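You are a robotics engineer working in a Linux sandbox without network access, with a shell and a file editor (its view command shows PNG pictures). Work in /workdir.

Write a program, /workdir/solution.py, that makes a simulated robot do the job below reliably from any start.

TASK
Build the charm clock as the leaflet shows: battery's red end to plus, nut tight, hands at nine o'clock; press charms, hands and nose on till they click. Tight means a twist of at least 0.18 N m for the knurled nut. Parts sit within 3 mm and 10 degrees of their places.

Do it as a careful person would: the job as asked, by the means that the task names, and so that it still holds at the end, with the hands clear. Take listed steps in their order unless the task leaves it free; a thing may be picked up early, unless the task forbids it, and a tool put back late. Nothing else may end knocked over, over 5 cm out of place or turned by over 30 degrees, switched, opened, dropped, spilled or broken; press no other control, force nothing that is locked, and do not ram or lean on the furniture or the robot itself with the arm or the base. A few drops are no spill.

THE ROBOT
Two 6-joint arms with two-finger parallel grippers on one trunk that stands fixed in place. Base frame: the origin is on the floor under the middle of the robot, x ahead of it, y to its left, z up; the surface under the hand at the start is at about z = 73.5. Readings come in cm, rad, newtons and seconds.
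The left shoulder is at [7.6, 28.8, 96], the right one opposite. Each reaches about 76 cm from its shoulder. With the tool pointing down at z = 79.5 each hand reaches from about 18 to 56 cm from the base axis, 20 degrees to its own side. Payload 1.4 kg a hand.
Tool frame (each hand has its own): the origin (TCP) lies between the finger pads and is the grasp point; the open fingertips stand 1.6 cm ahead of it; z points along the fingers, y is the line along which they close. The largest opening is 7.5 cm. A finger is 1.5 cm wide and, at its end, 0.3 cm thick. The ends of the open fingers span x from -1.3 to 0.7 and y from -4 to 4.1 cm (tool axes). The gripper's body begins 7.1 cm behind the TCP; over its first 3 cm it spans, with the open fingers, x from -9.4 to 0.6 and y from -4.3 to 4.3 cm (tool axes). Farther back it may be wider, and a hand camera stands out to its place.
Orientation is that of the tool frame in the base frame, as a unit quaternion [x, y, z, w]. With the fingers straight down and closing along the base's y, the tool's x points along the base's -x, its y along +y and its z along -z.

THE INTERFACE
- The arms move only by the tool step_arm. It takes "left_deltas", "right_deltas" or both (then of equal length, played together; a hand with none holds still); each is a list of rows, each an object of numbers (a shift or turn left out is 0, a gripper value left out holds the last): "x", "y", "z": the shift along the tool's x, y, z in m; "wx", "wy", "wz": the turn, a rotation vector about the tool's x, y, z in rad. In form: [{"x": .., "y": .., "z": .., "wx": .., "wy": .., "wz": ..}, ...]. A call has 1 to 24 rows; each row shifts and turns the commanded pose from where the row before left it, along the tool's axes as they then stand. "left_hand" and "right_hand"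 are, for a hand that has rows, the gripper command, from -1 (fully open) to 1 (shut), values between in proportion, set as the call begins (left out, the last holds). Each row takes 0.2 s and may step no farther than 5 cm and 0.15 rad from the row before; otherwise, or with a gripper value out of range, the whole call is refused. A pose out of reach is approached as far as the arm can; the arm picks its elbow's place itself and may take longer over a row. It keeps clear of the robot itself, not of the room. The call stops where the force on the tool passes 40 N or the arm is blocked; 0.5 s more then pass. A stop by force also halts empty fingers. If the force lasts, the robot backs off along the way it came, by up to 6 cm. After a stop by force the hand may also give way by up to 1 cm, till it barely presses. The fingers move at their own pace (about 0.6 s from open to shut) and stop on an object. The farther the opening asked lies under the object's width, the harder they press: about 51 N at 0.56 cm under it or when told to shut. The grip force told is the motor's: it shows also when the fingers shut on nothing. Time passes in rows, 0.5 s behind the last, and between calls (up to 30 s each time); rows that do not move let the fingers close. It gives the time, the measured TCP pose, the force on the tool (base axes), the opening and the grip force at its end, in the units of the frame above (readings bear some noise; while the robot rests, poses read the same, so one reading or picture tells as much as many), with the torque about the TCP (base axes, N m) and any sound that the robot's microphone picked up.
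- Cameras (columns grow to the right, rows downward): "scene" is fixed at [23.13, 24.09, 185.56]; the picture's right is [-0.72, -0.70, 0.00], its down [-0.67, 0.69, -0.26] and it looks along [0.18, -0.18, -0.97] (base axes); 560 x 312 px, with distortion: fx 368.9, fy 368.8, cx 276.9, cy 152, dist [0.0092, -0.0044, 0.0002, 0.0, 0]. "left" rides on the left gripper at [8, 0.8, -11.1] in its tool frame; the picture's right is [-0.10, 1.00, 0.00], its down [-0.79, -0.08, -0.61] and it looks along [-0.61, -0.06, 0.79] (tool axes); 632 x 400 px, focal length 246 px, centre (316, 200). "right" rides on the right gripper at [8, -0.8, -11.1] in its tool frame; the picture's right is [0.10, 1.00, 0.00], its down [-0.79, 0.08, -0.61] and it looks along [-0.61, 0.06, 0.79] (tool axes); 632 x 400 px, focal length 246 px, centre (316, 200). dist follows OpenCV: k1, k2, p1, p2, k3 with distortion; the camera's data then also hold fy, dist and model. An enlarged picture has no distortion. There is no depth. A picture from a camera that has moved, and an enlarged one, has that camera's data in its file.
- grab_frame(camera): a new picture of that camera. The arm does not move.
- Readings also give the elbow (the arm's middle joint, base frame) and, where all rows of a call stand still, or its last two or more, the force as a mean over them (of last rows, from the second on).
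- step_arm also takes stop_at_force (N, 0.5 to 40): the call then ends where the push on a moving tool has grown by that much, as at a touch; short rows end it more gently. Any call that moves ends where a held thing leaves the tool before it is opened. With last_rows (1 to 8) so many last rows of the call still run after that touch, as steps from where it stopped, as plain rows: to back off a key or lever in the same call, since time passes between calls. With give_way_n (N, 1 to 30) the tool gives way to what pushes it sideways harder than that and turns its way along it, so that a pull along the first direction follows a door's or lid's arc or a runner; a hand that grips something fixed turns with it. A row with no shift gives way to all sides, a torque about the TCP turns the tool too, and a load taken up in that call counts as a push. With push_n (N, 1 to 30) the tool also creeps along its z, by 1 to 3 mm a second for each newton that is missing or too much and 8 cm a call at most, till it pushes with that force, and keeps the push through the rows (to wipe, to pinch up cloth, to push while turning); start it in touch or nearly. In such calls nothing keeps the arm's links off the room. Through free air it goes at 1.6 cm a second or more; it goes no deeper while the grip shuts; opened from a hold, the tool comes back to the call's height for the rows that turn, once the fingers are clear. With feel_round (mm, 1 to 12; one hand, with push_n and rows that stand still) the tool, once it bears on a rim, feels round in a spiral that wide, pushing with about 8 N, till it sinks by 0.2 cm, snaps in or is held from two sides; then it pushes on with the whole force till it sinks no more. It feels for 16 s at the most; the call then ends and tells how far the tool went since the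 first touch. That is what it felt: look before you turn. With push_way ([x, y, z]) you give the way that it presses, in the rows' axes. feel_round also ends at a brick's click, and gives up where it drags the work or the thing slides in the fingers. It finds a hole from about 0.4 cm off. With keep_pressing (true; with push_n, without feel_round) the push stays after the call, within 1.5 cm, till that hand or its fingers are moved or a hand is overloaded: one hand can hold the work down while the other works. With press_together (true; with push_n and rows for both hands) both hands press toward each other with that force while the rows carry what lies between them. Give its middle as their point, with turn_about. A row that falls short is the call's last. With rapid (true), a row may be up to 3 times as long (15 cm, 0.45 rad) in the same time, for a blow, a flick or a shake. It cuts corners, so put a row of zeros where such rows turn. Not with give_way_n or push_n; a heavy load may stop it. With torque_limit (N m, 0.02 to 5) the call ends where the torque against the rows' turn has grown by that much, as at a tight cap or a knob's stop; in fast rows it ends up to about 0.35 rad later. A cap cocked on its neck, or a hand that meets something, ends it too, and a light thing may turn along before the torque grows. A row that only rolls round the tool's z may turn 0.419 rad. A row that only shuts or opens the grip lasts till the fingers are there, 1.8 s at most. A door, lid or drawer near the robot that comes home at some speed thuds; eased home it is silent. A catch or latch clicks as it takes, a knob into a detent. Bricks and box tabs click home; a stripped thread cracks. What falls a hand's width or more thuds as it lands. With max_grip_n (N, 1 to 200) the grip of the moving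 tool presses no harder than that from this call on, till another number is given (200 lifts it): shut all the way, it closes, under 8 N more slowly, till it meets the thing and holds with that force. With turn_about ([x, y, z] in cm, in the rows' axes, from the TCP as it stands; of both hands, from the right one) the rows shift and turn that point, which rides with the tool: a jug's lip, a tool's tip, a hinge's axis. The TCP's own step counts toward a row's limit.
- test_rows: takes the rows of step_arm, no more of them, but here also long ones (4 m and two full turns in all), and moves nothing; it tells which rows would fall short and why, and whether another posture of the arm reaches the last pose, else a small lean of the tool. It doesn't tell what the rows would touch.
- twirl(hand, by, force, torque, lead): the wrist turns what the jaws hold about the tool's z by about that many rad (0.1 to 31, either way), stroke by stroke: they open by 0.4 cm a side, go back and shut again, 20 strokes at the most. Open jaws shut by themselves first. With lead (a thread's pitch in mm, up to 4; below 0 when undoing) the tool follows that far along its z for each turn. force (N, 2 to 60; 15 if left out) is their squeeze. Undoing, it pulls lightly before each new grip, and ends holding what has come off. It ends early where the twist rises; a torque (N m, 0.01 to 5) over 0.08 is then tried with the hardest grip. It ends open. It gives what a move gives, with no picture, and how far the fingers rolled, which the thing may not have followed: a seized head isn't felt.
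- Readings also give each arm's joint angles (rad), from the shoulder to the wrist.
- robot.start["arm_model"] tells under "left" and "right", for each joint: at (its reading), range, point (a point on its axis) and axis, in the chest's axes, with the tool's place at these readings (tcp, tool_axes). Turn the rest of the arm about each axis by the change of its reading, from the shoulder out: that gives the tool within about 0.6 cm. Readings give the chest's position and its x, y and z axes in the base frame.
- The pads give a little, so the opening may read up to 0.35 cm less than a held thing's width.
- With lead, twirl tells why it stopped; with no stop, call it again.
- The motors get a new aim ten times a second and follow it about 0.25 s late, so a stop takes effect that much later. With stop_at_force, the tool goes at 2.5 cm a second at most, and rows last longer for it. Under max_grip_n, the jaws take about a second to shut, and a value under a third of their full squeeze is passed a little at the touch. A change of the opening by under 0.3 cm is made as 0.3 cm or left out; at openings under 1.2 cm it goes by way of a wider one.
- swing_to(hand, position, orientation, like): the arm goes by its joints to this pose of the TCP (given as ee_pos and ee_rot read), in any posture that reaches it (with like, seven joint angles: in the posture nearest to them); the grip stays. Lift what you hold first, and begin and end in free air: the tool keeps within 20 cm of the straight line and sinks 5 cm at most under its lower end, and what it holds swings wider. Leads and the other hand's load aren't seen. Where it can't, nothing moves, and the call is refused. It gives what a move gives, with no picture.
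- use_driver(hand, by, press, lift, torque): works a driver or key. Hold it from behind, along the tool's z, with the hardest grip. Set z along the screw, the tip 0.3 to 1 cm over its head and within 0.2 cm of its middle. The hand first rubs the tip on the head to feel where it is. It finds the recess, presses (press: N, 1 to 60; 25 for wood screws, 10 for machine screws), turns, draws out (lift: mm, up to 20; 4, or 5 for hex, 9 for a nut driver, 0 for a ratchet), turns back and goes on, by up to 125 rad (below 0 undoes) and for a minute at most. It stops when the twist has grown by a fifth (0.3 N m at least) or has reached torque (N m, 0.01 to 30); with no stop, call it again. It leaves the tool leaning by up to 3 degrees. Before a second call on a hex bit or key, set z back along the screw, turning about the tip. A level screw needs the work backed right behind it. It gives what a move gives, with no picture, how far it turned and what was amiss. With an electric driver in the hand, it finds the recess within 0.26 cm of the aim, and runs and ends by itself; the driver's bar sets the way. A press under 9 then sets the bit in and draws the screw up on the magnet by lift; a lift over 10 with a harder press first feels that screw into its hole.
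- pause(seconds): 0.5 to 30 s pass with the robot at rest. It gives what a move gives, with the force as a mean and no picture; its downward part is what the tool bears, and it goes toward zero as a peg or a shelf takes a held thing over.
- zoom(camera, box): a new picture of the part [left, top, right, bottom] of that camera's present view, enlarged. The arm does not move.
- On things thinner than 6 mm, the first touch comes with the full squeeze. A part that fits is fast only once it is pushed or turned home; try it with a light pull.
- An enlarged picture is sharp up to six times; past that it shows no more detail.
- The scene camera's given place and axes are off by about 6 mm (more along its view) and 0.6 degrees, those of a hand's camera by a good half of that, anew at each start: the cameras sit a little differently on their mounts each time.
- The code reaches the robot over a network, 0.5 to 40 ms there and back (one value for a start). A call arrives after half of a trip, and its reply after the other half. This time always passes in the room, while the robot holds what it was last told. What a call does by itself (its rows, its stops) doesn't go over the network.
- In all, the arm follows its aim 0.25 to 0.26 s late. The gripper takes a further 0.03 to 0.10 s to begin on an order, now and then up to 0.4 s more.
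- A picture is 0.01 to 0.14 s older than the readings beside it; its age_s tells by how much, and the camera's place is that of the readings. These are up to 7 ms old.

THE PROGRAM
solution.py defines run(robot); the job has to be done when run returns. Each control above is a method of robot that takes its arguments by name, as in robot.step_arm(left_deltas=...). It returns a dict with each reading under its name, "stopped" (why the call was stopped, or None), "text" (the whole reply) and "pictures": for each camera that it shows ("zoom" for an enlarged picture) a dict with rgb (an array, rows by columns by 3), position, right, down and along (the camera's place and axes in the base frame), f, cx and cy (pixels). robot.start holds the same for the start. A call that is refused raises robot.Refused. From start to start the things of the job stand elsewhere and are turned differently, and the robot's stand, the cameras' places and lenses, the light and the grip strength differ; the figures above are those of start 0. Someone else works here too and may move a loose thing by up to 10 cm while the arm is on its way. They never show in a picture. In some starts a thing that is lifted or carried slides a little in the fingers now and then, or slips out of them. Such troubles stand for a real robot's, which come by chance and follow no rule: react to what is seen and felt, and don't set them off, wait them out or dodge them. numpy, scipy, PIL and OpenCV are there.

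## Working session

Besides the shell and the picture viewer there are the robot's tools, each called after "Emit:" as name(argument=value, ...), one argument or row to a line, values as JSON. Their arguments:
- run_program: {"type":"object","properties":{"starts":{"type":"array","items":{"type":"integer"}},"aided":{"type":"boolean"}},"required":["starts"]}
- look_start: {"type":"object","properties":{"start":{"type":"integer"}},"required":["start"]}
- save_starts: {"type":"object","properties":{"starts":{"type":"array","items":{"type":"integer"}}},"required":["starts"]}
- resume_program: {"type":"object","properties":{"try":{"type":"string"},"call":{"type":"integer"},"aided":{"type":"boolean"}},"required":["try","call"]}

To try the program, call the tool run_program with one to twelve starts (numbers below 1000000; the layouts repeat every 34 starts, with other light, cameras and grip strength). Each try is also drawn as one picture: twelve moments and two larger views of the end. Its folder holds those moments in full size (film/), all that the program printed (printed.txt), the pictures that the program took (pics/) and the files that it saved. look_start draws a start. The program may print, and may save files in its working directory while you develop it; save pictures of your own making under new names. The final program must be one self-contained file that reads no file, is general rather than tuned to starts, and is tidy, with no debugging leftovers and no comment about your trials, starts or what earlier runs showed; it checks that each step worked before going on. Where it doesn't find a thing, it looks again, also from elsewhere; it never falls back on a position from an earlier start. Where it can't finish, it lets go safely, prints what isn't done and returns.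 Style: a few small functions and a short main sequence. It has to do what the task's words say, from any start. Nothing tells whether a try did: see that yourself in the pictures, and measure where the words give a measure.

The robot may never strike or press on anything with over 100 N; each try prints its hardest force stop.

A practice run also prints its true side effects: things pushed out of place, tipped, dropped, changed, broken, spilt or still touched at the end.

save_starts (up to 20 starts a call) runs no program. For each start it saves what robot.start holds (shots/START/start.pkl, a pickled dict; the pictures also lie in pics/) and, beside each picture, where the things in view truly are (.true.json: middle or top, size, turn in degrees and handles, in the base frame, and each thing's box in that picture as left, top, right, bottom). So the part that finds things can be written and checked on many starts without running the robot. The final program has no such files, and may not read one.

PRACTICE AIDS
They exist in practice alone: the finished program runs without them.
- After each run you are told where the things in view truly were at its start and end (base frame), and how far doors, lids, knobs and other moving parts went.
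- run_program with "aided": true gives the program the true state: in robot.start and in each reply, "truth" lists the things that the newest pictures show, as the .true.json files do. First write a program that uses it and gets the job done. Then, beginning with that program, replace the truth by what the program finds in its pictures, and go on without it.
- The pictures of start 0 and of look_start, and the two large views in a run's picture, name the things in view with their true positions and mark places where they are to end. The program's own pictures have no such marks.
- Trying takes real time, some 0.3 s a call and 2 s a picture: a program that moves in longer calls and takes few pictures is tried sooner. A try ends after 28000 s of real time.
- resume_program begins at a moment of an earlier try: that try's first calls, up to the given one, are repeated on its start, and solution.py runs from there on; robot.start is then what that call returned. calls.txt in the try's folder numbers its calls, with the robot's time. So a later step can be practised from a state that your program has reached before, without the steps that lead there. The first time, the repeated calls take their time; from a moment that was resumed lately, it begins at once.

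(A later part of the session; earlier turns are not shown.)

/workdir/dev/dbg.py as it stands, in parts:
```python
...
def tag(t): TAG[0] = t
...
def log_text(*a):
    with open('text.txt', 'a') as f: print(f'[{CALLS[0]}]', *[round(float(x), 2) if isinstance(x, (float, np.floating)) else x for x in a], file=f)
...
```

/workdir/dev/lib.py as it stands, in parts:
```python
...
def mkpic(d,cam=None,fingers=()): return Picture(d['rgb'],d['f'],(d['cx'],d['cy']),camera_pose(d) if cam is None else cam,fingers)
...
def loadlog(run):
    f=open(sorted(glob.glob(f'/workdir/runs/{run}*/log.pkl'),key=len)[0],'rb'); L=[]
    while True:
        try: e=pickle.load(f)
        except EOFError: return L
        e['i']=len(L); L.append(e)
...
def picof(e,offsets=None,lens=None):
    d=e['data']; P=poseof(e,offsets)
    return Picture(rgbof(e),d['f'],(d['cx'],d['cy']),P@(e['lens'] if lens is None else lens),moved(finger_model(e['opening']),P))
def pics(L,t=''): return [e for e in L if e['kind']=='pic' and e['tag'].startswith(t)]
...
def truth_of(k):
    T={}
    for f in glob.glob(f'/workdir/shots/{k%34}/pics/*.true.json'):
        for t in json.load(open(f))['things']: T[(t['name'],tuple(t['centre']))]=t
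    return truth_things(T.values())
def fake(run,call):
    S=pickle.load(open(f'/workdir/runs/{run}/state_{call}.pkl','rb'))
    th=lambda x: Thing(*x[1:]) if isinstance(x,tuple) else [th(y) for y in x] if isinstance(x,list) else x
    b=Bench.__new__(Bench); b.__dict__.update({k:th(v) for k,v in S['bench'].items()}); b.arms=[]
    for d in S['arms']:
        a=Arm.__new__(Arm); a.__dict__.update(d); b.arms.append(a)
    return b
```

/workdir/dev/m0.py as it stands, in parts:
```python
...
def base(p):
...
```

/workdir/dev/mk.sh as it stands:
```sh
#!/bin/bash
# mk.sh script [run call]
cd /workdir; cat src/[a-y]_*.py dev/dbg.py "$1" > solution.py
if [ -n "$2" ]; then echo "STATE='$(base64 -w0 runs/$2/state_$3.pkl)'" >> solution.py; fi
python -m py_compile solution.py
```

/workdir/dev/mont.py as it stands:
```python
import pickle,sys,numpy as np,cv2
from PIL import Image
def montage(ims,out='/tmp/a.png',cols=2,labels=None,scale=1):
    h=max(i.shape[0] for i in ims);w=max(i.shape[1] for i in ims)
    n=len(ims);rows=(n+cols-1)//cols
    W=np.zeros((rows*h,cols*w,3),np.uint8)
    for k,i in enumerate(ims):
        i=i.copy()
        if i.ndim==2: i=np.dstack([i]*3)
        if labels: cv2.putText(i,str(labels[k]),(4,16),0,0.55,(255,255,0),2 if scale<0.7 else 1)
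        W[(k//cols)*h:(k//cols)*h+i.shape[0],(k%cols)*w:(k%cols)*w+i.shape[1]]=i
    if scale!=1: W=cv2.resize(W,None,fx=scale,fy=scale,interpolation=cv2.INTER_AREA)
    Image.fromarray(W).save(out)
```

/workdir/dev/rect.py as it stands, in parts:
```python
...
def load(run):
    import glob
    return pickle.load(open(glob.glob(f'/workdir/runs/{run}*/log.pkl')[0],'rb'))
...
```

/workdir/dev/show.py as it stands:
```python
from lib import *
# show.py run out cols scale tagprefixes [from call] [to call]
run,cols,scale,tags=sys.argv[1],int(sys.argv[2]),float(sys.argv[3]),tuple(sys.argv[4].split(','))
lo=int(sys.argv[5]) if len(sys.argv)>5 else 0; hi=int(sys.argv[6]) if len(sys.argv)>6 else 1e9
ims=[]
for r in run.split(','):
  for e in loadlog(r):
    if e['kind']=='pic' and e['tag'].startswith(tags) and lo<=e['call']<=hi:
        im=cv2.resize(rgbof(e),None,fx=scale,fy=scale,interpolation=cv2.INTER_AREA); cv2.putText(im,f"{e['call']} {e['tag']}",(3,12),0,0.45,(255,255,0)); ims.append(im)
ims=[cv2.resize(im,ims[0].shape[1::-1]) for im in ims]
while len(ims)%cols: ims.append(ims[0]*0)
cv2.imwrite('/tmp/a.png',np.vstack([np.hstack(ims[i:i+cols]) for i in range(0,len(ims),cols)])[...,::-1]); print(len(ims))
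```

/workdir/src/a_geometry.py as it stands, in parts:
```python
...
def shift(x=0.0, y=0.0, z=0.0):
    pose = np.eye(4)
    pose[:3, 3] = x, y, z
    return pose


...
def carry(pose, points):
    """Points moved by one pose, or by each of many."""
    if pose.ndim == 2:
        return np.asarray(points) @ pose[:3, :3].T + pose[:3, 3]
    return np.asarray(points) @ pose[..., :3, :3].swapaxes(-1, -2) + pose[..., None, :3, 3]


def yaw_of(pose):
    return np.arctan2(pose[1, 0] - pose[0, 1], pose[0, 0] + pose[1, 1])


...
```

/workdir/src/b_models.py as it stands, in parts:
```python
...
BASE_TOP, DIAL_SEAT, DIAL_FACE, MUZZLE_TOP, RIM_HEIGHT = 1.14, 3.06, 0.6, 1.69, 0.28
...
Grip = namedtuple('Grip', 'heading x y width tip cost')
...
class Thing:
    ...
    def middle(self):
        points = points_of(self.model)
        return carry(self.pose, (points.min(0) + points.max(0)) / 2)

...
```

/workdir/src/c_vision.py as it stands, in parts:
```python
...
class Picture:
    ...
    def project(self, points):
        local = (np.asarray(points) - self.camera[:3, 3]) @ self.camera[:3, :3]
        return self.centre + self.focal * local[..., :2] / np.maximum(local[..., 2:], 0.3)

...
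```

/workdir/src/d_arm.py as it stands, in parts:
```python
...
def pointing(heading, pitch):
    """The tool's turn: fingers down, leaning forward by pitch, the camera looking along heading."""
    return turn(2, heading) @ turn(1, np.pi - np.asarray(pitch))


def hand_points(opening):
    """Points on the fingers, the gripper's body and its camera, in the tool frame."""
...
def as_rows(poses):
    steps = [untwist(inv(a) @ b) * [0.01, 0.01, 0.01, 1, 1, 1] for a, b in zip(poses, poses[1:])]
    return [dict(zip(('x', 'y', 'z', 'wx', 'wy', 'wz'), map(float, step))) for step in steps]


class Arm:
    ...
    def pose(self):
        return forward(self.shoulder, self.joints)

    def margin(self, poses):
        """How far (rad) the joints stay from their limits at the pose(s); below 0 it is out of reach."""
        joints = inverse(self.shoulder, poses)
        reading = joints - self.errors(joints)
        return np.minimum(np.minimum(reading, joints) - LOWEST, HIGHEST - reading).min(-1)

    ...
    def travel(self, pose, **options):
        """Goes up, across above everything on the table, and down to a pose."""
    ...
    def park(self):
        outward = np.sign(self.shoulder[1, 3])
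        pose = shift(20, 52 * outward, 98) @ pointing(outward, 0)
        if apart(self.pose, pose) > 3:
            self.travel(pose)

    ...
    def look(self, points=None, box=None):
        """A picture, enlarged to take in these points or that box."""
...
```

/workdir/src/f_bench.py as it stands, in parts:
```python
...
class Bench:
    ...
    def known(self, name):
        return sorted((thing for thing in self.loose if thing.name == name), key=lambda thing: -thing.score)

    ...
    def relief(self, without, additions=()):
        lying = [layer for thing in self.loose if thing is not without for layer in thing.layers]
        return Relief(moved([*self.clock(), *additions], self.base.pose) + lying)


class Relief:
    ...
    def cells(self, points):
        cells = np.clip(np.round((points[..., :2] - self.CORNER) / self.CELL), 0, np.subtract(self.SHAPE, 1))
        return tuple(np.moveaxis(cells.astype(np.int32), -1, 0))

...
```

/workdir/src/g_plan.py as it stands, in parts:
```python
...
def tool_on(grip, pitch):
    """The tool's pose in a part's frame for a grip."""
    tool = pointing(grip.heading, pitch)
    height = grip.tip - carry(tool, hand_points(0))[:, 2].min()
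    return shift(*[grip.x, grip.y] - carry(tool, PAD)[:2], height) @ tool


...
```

```bash
cd /workdir/dev; ls ../runs/029_start9/*.pkl ../runs/029_start11/*.pkl; grep -E "cal 8" ../runs/029_start{9,5,11}/text.txt; python - <<'E'
from lib import *
b=fake('029_start9',352)
print(b.base.pose[:3,3])
axis=b.base.pose @ shift(z=DIAL_SEAT + MUZZLE_TOP)
for arm in b.arms:
    print(arm.shoulder[:3,3], np.degrees(arm.offsets))
    outward = np.arctan2(*(axis - arm.shoulder)[1::-1, 3])
    for pitch in (0,0.1,0.2,0.3):
        tools = np.array([tool_on(Grip(heading, 0, 0, 0, 0.3, 0), pitch) for heading in outward + np.arange(2, -2.1, -0.4)])
        print(arm.side,pitch,arm.margin(shift(*axis[:3, 3]) @ tools))
E
tail -12 ../runs/029_start9/text.txt; tail -32 ../runs/029_start11/text.txt | head -16 | cut -c1-250
```

```text
../runs/029_start11/log.pkl
../runs/029_start11/state_84.pkl
../runs/029_start9/log.pkl
../runs/029_start9/state_103.pkl
../runs/029_start9/state_221.pkl
../runs/029_start9/state_352.pkl
../runs/029_start9/state_86.pkl
../runs/029_start9/text.txt:[33] cal 8 0.65 [51.06  4.71] [ 0.    0.57 -1.92 -2.92  1.34  7.04] [ 0.71  0.58 -0.7   0.04 -0.44  0.13 -0.63 -0.03 -0.93 -0.27  1.69 -0.46 -0.22]
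../runs/029_start9/text.txt:[74] cal 8 0.42 [51.06  4.71] [-0.15  0.21 -1.18 -2.42 -0.22 -0.64] [-0.19 -0.33 -0.48 -0.13  0.39 -0.06  0.78  0.87 -0.83 -0.21 -0.   -0.56  0.3 ]
../runs/029_start5/text.txt:[31] cal 8 0.31 [50.84  4.89] [-0.01 -0.08  0.28  0.12  0.17 -2.17] [-0.9   0.45  0.04 -0.08  0.69  0.84  0.47 -0.22 -1.25 -1.41 -0.18  0.6   0.68]
../runs/029_start5/text.txt:[71] cal 8 0.37 [50.84  4.89] [-0.27 -0.13  0.08  0.77  0.65  3.8 ] [-0.79  0.49  0.18 -0.01  0.68 -0.79  1.17  0.3   0.05  0.    0.29  0.2  -0.05]
../runs/029_start11/text.txt:[30] cal 8 0.35 [45.37 -0.22] [ 0.01  0.05 -0.   -0.03 -3.27  2.49] [-0.53 -0.04 -0.04  0.31  0.31  1.79 -0.49 -1.   -0.45  0.21  0.18 -0.86 -0.29]
../runs/029_start11/text.txt:[72] cal 8 0.49 [45.37 -0.22] [-0.95  0.27 -1.06 -3.31 -1.11  0.77] [-0.1  -0.2  -1.01  0.24 -0.01  0.13 -0.11 -0.43  0.72 -1.48 -0.4   0.91  0.12]
[50.98  4.84 73.42]
[ 3.9  30.13 95.23] [ 0.    0.57 -1.92 -2.92  1.34  7.04]
left 0 [ 0.15 -0.15 -0.15 -0.15 -0.15 -0.15 -0.15 -0.15 -0.15 -0.15 -0.05]
left 0.1 [-0.04 -0.15 -0.15 -0.15 -0.15 -0.15 -0.15 -0.15 -0.15 -0.15 -0.08]
left 0.2 [-0.15 -0.15 -0.15 -0.15 -0.07 -0.03 -0.07 -0.15 -0.15 -0.15 -0.15]
left 0.3 [-0.19 -0.15  0.13  0.35  0.46  0.49  0.46  0.35  0.13 -0.15 -0.19]
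[  4.57 -30.38  95.73] [-0.15  0.21 -1.18 -2.42 -0.22 -0.64]
right 0 [-0.15 -0.15 -0.15 -0.15 -0.15 -0.15 -0.15 -0.15 -0.15 -0.15 -0.15]
right 0.1 [-0.15 -0.15 -0.15 -0.15 -0.15 -0.15 -0.15 -0.15 -0.15 -0.15 -0.15]
right 0.2 [-0.15 -0.15 -0.15 -0.15 -0.15 -0.15 -0.15 -0.15 -0.15 -0.15 -0.15]
right 0.3 [-0.16 -0.15 -0.15 -0.15 -0.15 -0.15 -0.15 -0.15 -0.15 -0.15 -0.16]
    main(bench, extra)
    ~~~~^^^^^^^^^^^^^^
  File "solution.py", line 1531, in main
    if step.name=='nut': persist(bench,tighten)
                         ~~~~~~~^^^^^^^^^^^^^^^
  File "solution.py", line 1454, in persist
    return action(bench, *arguments)
  File "solution.py", line 1416, in tighten
    arm.travel(shift(z=1.2) @ axis @ tools[0], opening=4.2)
                                     ~~~~~^^^
IndexError: index 0 is out of bounds for axis 0 with size 0

[61] seen 0.83 0.99
[61] cal 5 0.52 [45.37 -0.22] [-0.2   0.03 -0.91 -3.44 -1.19 -0.01] [ 0.02 -0.07 -0.88  0.07  0.13 -0.18  0.3  -0.43  0.74 -1.48 -0.13  0.82 -0.04]
[65] seen 0.95 0.97
[65] cal 6 0.52 [45.37 -0.22] [-0.65  0.03 -0.81 -3.32 -1.06  0.42] [ 0.3   0.03 -0.93  0.19 -0.05 -0.07 -0.19 -0.42  0.73 -1.48 -0.32  0.89  0.03]
[69] seen 0.91 0.94
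[69] cal 7 0.52 [45.37 -0.22] [-0.95  0.28 -1.01 -3.38 -1.11  0.78] [-0.06 -0.11 -1.01  0.24  0.07  0.11 -0.11 -0.43  0.72 -1.48 -0.4   0.92  0.11]
[72] seen 0.89 0.96
[72] cal 8 0.49 [45.37 -0.22] [-0.95  0.27 -1.06 -3.31 -1.11  0.77] [-0.1  -0.2  -1.01  0.24 -0.01  0.13 -0.11 -0.43  0.72 -1.48 -0.4   0.91  0.12]
[84] SNAP setup
[84] LOOSE ['battery', 'blue bear', 'dial', 'green bear', 'heart', 'heart', 'heart', 'heart', 'hour hand', 'minute hand', 'nose', 'nut', 'red bear', 'star', 'star', 'star', 'star']
[84] TROUBLE the star is out of reach
[87] clock 0.81 [-0.15  0.18 -0.02  0.23  0.16  0.29] z -0.02
[87] TROUBLE the star is out of reach
[89] clock 0.79 [ 0.06 -0.1   0.03 -0.13 -0.08 -0.1 ] z 0.0
[89] TROUBLE the star is out of reach
[91] clock 0.81 [ 0.05 -0.06 -0.02 -0.01  0.02 -0.01] z -0.02
```

```bash
cd /workdir/dev; python - <<'E'
from lib import *
for k in range(20):
    T=truth_of(k); b=[t for t in json.load(open(glob.glob(f'/workdir/shots/{k}/pics/*scene.true.json')[0]))['things'] if 'base' in t['name'] or 'movement' in t['name']]
    xs=np.array([t.middle[:2] for t in T if t.name!='dial'])
    print(k,[(t['centre'][:2],t['yaw']) for t in b],[t.pose[:2,3].round(0) for t in T if t.name=='dial'][:1],'xmin',xs[xs[:,0].argmin()].round(1),'far',xs[np.minimum(norm(xs-[6,30],axis=1),norm(xs-[6,-30],axis=1)).argmax()].round(1))
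E
python show.py 029_start11 3 0.6 tile 72 84
```

```text
0 [] [array([50., 31.])] xmin [ 27.3 -14.8] far [61. -7.]
1 [] [array([46., 41.])] xmin [32.2 -1.2] far [66.9 -5.8]
2 [] [array([38., 33.])] xmin [ 28.9 -25.9] far [64.6 -6.8]
3 [] [array([39., 40.])] xmin [ 22.4 -22.2] far [67.1 -9.2]
4 [] [array([43., 31.])] xmin [ 28.8 -12.3] far [63.8  7.8]
5 [] [array([44., 31.])] xmin [ 32.7 -10.4] far [69.5 20.6]
6 [] [array([51., 36.])] xmin [21.7 -2.3] far [67.6  1.9]
7 [] [array([52., 49.])] xmin [ 26.  -22.9] far [62.2  3.6]
8 [] [array([42., 31.])] xmin [ 30.5 -35.7] far [67.6 -6.3]
9 [] [array([41., 32.])] xmin [31.5  1.8] far [63.7 -1.2]
10 [] [array([30., 36.])] xmin [ 30.3 -27.2] far [62.4 -2.6]
11 [] [array([49., 32.])] xmin [ 18.4 -15.6] far [62.7 -1.4]
12 [] [array([34., 38.])] xmin [26.1  0.2] far [62.3  1.6]
13 [] [array([50., 49.])] xmin [29.3 -1.8] far [66.5 -0.8]
14 [] [array([43., 30.])] xmin [ 29.3 -37.9] far [63.8 -2.3]
15 [] [array([37., 49.])] xmin [26.4  8.3] far [61.2 -0.7]
16 [] [array([32., 38.])] xmin [ 29.  -20.3] far [63.5 -1. ]
17 [] [array([45., 33.])] xmin [ 31.2 -39.4] far [65.3  3.5]
18 [] [array([54., 30.])] xmin [ 24.4 -18.4] far [62.8  1. ]
19 [] [array([42., 35.])] xmin [ 25.9 -20.4] far [62.2 -0.1]
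9
```

View /tmp/a.png

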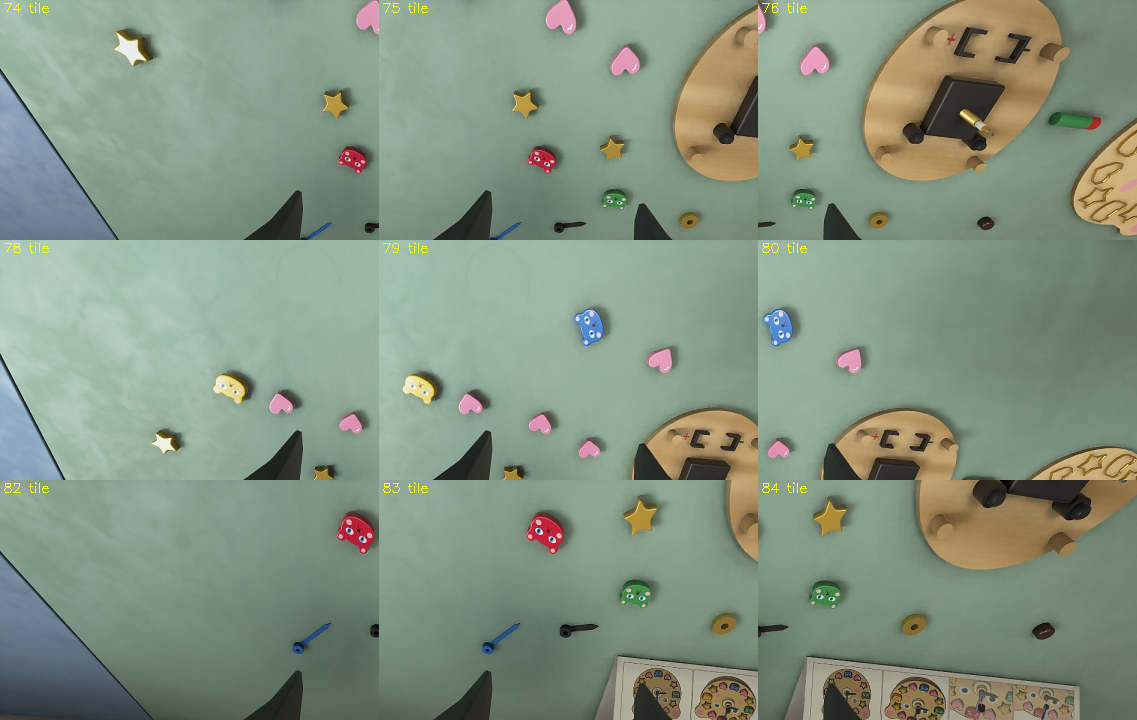

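View /workdir/runs/029_start11/film.png

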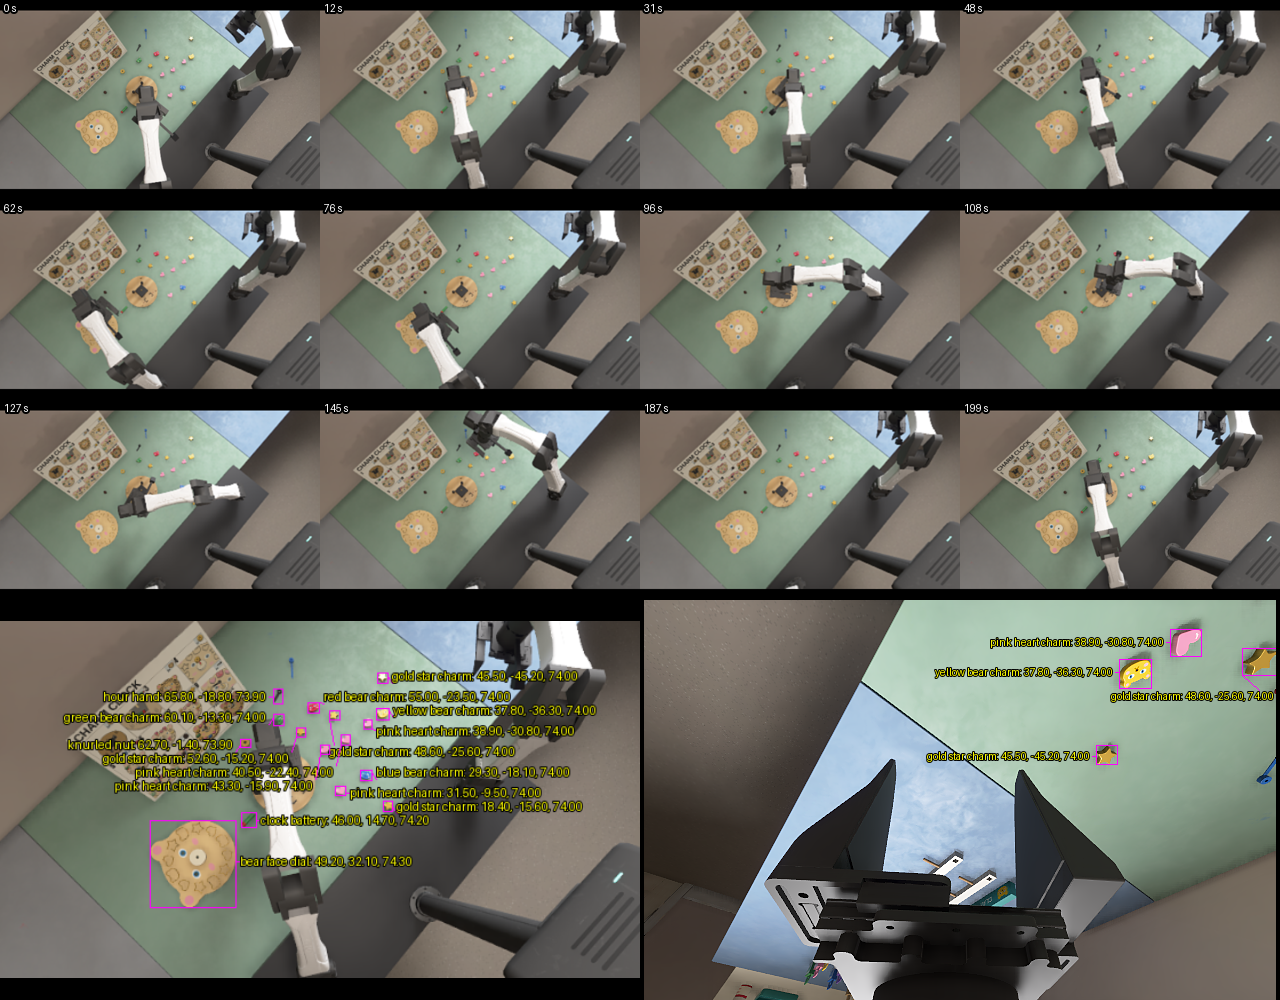

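```bash
cd /workdir/dev; python - <<'E'
from lib import *
ims=[]
for k in (11,0,3,6):
    S=pickle.load(open(f'/workdir/shots/{k}/start.pkl','rb'))
    d=S['pictures']['scene']; p=mkpic(d); im=cv2.resize(d['rgb'],None,fx=2,fy=2,interpolation=cv2.INTER_CUBIC)
    for (x,z),c in (((17,87),(255,0,0)),((14,89.3),(255,255,0))):
        for y in range(-44,45,4):
            u=(p.project(np.array([x,y,z]))*2).astype(int); cv2.circle(im,tuple(map(int,u)),1,c,-1)
    ims.append(im[100:624,440:1120]); print(k,d['position'])
cv2.imwrite('/tmp/a.png',np.vstack([np.hstack(ims[:2]),np.hstack(ims[2:])])[...,::-1])
print(S['arm_model']['right'])
E
```

```text
11 [ 23.62  11.83 189.18]
0 [ 23.13  24.09 185.56]
3 [ -8.27  21.81 210.04]
6 [ 27.23  22.52 184.05]
{'at': [0.35168, 0.32952, 0.0, 1.53833, 1.26816, 1.5783, 0.34837], 'range': [[-2.58309, 3.01942], [-1.53589, 2.05949], [0.0, 0.0], [0.03491, 3.05433], [-1.53589, 1.53589], [0.03491, 3.10669], [-2.05949, 2.05949]], 'point': [[6.0, -30.0, -4.09], [7.88, -29.31, 0.0], [7.88, -29.31, 0.0], [15.89, -26.37, 24.98], [39.54, -17.69, 23.55], [43.29, -16.32, 16.17], [39.61, -17.7, 12.62]], 'axis': [[0.0, 0.0, 1.0], [-0.3445, 0.9388, 0.0], [0.0, 0.0, 0.0], [-0.3445, 0.9388, 0.0], [-0.3445, 0.9388, 0.0], [-0.9388, -0.3445, -0.0058], [0.008, -0.005, -1.0]], 'slides': [False, False, False, False, False, False, False], 'tcp': [35.31, -17.78, -0.52], 'tool_axes': [[-1.0, -0.0033, -0.008], [-0.0033, 1.0, -0.0051], [0.008, -0.005, -1.0]]}
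```

View /tmp/a.png

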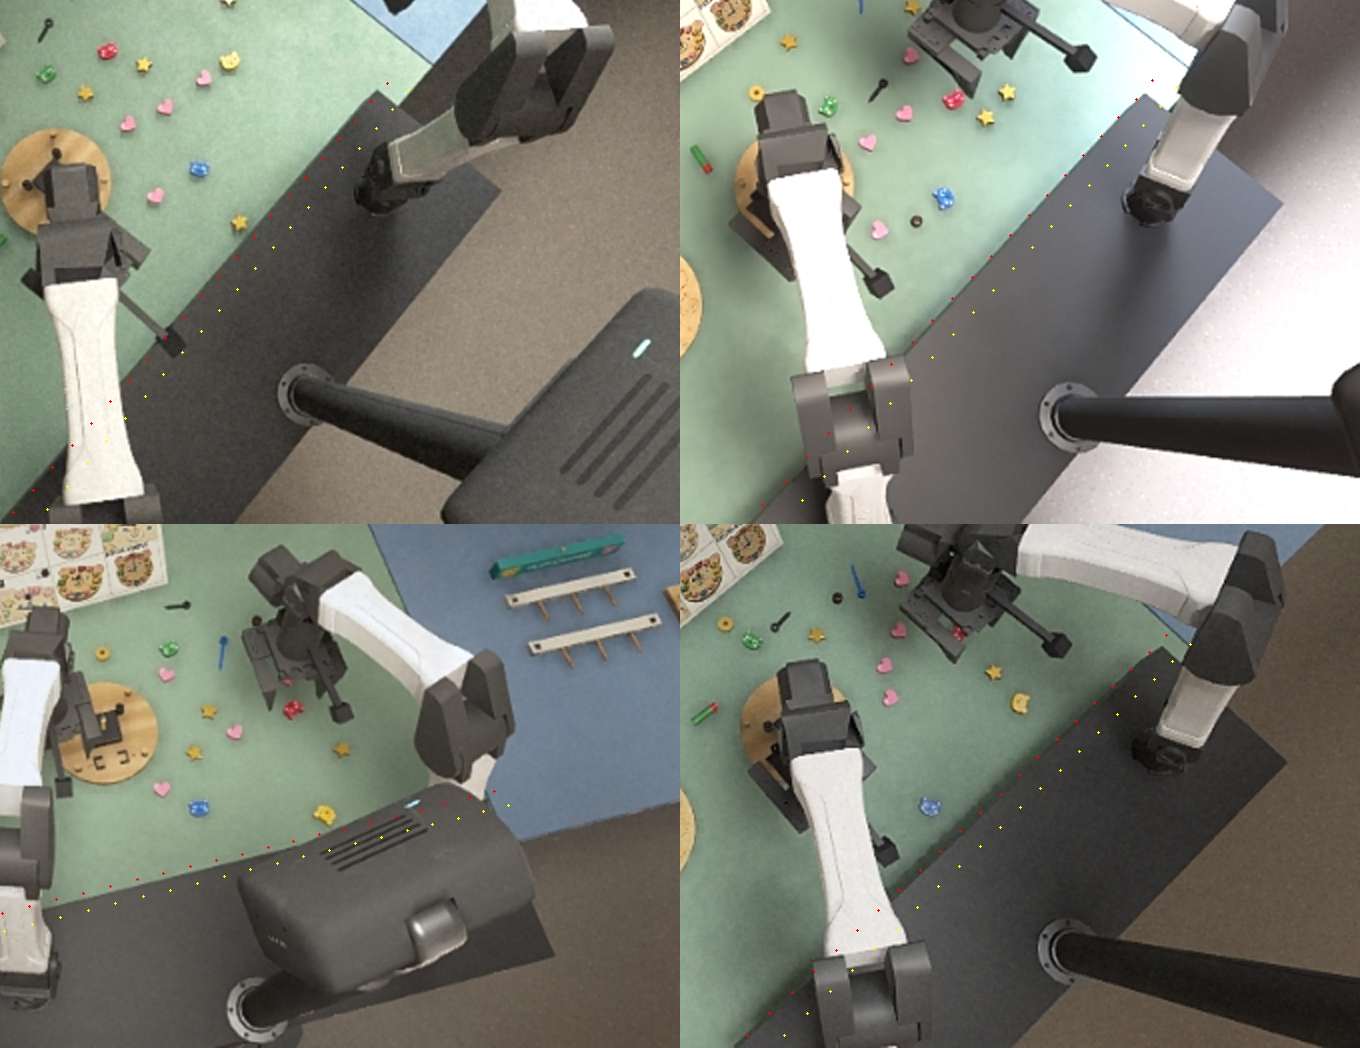

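```bash
cd /workdir; cat > dev/x14.py <<'E'
def main(bench,extra):
    L,R=bench.arms; R.park()
    for pose in (shift(32,-8,88)@pointing(-2.9,0.7), shift(30,0,80)@pointing(-2.7,0.8), shift(28,-10,100)@pointing(-2.9,0.2), shift(30,-4,86)@pointing(-2.2,0.9)):
        log_text(L.margin(pose)); L.travel(pose); tag('plate'); L.look()
    L.park()
    R.travel(shift(32,-15,92)@pointing(0.5,0))
    for name,pose in [(f'h{h} x{x}',shift(x,-15.6,75.5)@pointing(h,0)) for h in (0,0.8,1.57) for x in (18.4,22,26)]:
        path=[R.pose,shift(32,-15,75.5)@pointing(0.5,0),pose]
        r=bench.arms[0].robot.test_rows(right_deltas=as_rows(path))
        log_text(name,R.margin(pose),r['text'][:330].replace('\n',' | '))
E
dev/mk.sh dev/x14.py
```

```text
(no output)
```

Emit:
run_program(
  starts=[11],
)

```text
start 11: the program ran to its end; ended at 30 s after 22 calls; force stops 0; side effects: none; picture: runs/030_start11/film.png
truly, at the start (base frame, cm): bear face dial middle [49.2, 32.1, 74.3], turned -13.0 degrees; clock battery middle [46.0, 14.7, 74.2], turned 90.0 degrees; knurled nut middle [62.7, -1.4, 73.9], turned -101.0 degrees; red bear charm middle [55.0, -23.5, 74.0], turned -115.0 degrees; pink heart charm middle [31.5, -9.5, 74.0], turned -108.0 degrees; gold star charm middle [52.6, -15.2, 74.0], turned 112.0 degrees; yellow bear charm middle [37.8, -36.3, 74.0], turned -114.0 degrees; gold star charm middle [48.6, -25.6, 74.0], turned -6.0 degrees; pink heart charm middle [38.9, -30.8, 74.0], turned -79.0 degrees; blue bear charm middle [29.3, -18.1, 74.0], turned -150.0 degrees; pink heart charm middle [40.5, -22.4, 74.0], turned -98.0 degrees; gold star charm middle [18.4, -15.6, 74.0], turned -124.0 degrees; green bear charm middle [60.1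, -13.3, 74.0], turned -93.0 degrees; gold star charm middle [45.5, -45.2, 74.0], turned 112.0 degrees; pink heart charm middle [43.3, -15.9, 74.0], turned -78.0 degrees; hour hand middle [65.8, -18.8, 73.9], turned -76.0 degrees
truly, at the end (base frame, cm): bear face dial middle [49.2, 32.1, 74.3], turned -13.0 degrees; clock battery middle [46.0, 14.7, 74.2], turned 90.0 degrees; knurled nut middle [62.7, -1.4, 73.9], turned -101.0 degrees; red bear charm middle [55.0, -23.5, 74.0], turned -115.0 degrees; pink heart charm middle [31.5, -9.5, 74.0], turned -108.0 degrees; gold star charm middle [52.6, -15.2, 74.0], turned 112.0 degrees; yellow bear charm middle [37.8, -36.3, 74.0], turned -114.0 degrees; gold star charm middle [48.6, -25.6, 74.0], turned -6.0 degrees; pink heart charm middle [38.9, -30.8, 74.0], turned -79.0 degrees; blue bear charm middle [29.3, -18.1, 74.0], turned -150.0 degrees; pink heart charm middle [40.5, -22.4, 74.0], turned -98.0 degrees; gold star charm middle [18.4, -15.6, 74.0], turned -124.0 degrees; green bear charm middle [60.1, -13.3, 74.0], turned -93.0 degrees; gold star charm middle [45.5, -45.2, 74.0], turned 112.0 degrees; pink heart charm middle [43.3, -15.9, 74.0], turned -78.0 degrees; hour hand middle [65.8, -18.8, 73.9], turned -76.0 degrees
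```

```bash
cd /workdir/dev; cat ../runs/030_start11/text.txt | cut -c1-380; python - <<'E'
from lib import *
ims=[]
for e in pics(loadlog('030')):
    p=picof(e); im=p.rgb.copy()
    for (x,z),c in (((17,87),(255,0,0)),((17,84),(255,255,0)),((17,90),(0,255,255))):
        for y in range(-44,45,2):
            P=np.array([x,y,z])
            if (P-p.camera[:3,3])@p.camera[:3,2]>1:
                u=p.project(P).astype(int); cv2.circle(im,tuple(map(int,u)),1,c,-1)
    ims.append(im); print(p.camera[:3,3])
cv2.imwrite('/tmp/a.png',np.vstack([np.hstack(ims[:2]),np.hstack(ims[2:])])[...,::-1])
E
```

```text
[1] -0.5
[4] -0.17
[6] -0.46
[8] 0.55
[14] h0 x18.4 0.33 right hand would fall short: row 2 (row 2: the arm would meet the robot's body; short by 6.7 cm and 0.244 rad; no clear posture reaches the last pose from here; it does with the tool turned by [-0.192, 0.192, 0.0] rad about the base axes)
[15] h0 x22 0.45 right hand would fall short: row 2 (row 2: the arm would meet the robot's body; short by 3.3 cm and 0.157 rad; no clear posture reaches the last pose from here; it does with the tool turned by [-0.192, 0.192, 0.0] rad about the base axes)
[16] h0 x26 0.6 every row is in reach
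[17] h0.8 x18.4 0.38 right hand would fall short: row 2 (row 2: the arm would meet the robot's body; short by 4.8 cm and 0.105 rad; no clear posture reaches the last pose from here)
[18] h0.8 x22 0.49 right hand would fall short: row 2 (row 2: the arm would meet the robot's body; short by 0.7 cm and 0.017 rad; no clear posture reaches the last pose from here; it does with the tool turned by [-0.262, 0.0, 0.0] rad about the base axes)
[19] h0.8 x26 0.63 every row is in reach
[20] h1.57 x18.4 0.35 right hand would fall short: row 2 (row 2: the arm would meet the robot's body; short by 4.2 cm and 0.332 rad; no clear posture reaches the last pose from here)
[21] h1.57 x22 0.44 right hand would fall short: row 2 (row 2: the arm would meet the robot's body; short by 0.8 cm and 0.087 rad; no clear posture reaches the last pose from here; it does with the tool turned by [-0.192, 0.192, 0.0] rad about the base axes)
[22] h1.57 x26 0.56 every row is in reach
[48.12 -7.51 92.09]
[41.4   6.27 81.74]
[ 39.63 -11.56 110.  ]
[38.71  7.16 86.53]
```

View /tmp/a.png

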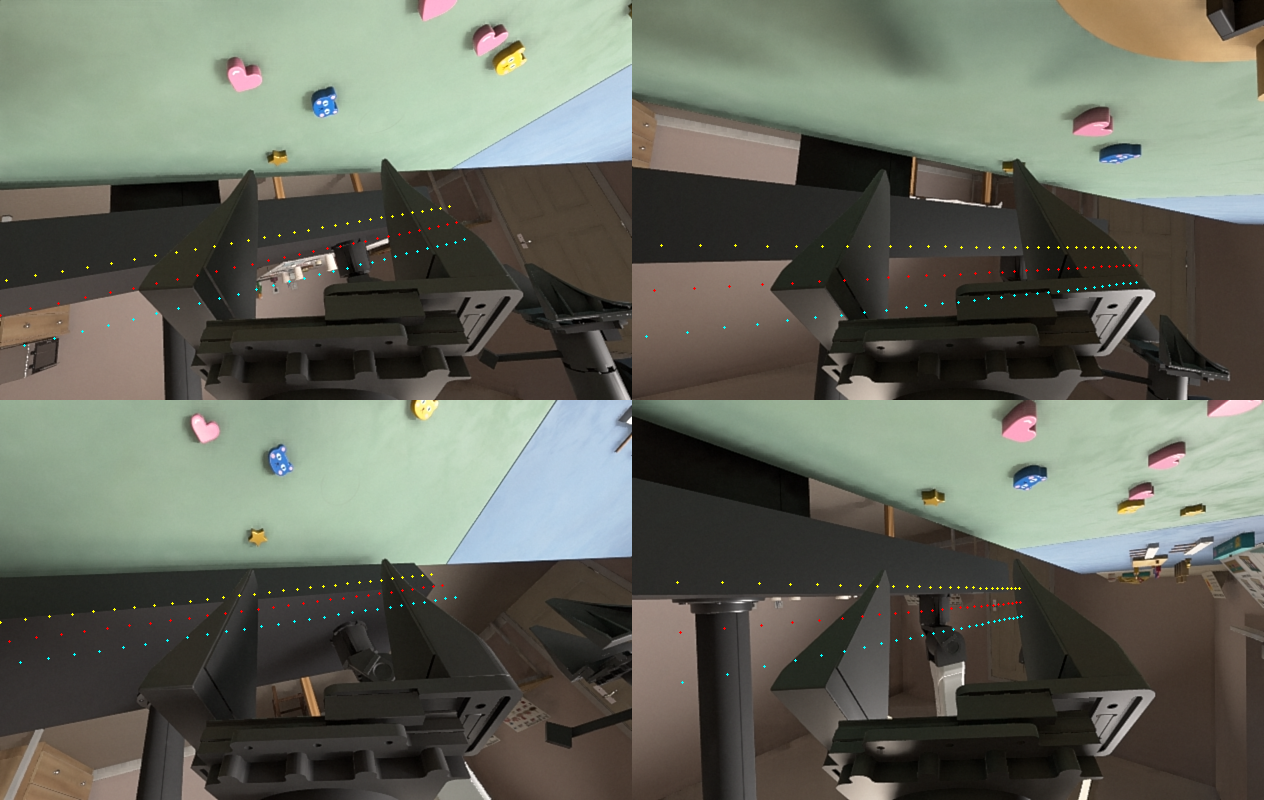

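```bash
cd /workdir/dev; python - <<'E'
from lib import *
b=fake('029_start11',84)
t=min(b.known('star'),key=lambda t:t.pose[0,3]); print(t.pose[:3,3],np.degrees(yaw_of(t.pose)))
R=b.arms[1]; relief=b.relief(t)
for h in np.arange(-60,100,15):
    row=[]
    for p in (-36,-30,-24,-18,-12):
        tool=shift(*t.pose[:3,3])@tool_on(Grip(np.radians(h),0,0,2.85,0.46,0),np.radians(p))
        P=carry(tool,hand_points(3.85)); c=P[:,2]-relief.heights[relief.cells(P)]
        row.append(f'{min(R.margin(tool),R.margin(shift(z=4)@tool)):5.2f}/{c.min():5.1f}@{c.argmin():3d}')
    print(h,*row)
E
```

```text
[ 17.21 -14.94  73.49] 18.911693097044328
-60  0.36/-13.0@ 32  0.31/-13.0@ 32  0.27/-13.0@ 12  0.24/-13.0@ 12  0.22/-13.0@ 12
-45  0.53/-13.0@ 32  0.47/-13.0@ 32  0.41/-13.0@ 12  0.36/-13.0@ 12  0.31/-13.0@ 12
-30  0.60/-13.0@ 32  0.61/-13.0@ 32  0.53/-13.0@ 12  0.47/-13.0@ 12  0.40/-13.0@ 12
-15  0.48/-13.0@ 32  0.56/-13.0@ 32  0.64/-13.0@ 12  0.56/-13.0@ 12  0.48/-13.0@ 12
0  0.38/-13.0@ 12  0.48/-12.9@ 16  0.57/-13.0@ 16  0.64/-13.0@ 16  0.55/-13.0@ 16
15  0.32/-13.0@ 33  0.42/-13.0@ 33  0.52/-13.0@ 13  0.61/-13.0@ 13  0.60/-13.0@ 13
30  0.27/-13.0@ 33  0.38/-13.0@ 33  0.48/-13.0@ 13  0.59/-13.0@ 13  0.63/-13.0@ 13
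45  0.26/-13.0@ 33  0.37/-13.0@ 33  0.47/-13.0@ 13  0.58/-13.0@ 13  0.64/-13.0@ 13
60  0.27/-13.0@ 33  0.38/-13.0@ 33  0.48/-13.0@ 13  0.59/-13.0@ 13  0.63/-13.0@ 13
75  0.31/-13.0@ 33  0.42/-13.0@ 33  0.52/-13.0@ 13  0.61/-13.0@ 13  0.60/-13.0@ 13
90  0.38/-13.0@ 33  0.48/-13.0@ 33  0.57/-13.0@ 13  0.64/-13.0@ 13  0.55/-13.0@ 13
```

```bash
cd /workdir/runs; for r in 028_start* 029_start*; do echo -n "$r: "; grep -E " hover " $r/text.txt | awk '{n=NF; for(i=3;i<=NF;i++) if ($i ~ /^[0-9.]+$/) {if ($i<0.45) printf "%s%s(%s) ",$1,$3,$i; break}}' | cut -c1-200; grep -c "slipped" $r/text.txt; done; grep -c truth 028_start0/text.txt; grep -h "slipped" -B6 028_start*/text.txt | cut -c1-140 | head -40
```

```text
028_start0: [546]yellow(0.0) [838]heart(0.13) [865]heart(0.22) [892]heart(0.19) [920]heart(0.29) [947]heart(0.21) [975]heart(0.3) [1002]heart(0.14) [1029]heart(0.22) [1056]heart(0.19) [1083]heart(0.22) [1184]hear
0
028_start1: 0
028_start17: [175]nut(0.07) [206]nut(0.09) [237]nut(0.12) [268]nut(0.37) [906]heart(0.24) [949]heart(0.37) [972]heart(0.24) [995]heart(0.22) [1018]heart(0.22) [1041]heart(0.2) [1064]heart(0.24) [1088]heart(0.33) [
0
028_start3: [125]dial(0.09) [983]minute(0.0) 
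0
029_start0: 0
029_start1: [146]dial(0.08) 
0
029_start10: 0
029_start11: 0
029_start12: 0
029_start13: 0
029_start4: [155]nut(0.0) 
0
029_start5: 0
029_start6: [175]nut(0.0) 
0
029_start7: [709]heart(0.0) 
0
029_start8: 0
029_start9: [125]battery(0.44) [161]battery(0.41) [223]dial(0.23) [229]dial(0.29) [235]dial(0.22) [241]dial(0.22) [247]dial(0.42) [254]dial(0.27) [260]dial(0.16) [266]dial(0.23) [272]dial(0.22) [279]dial(0.38) [2
0
10
```

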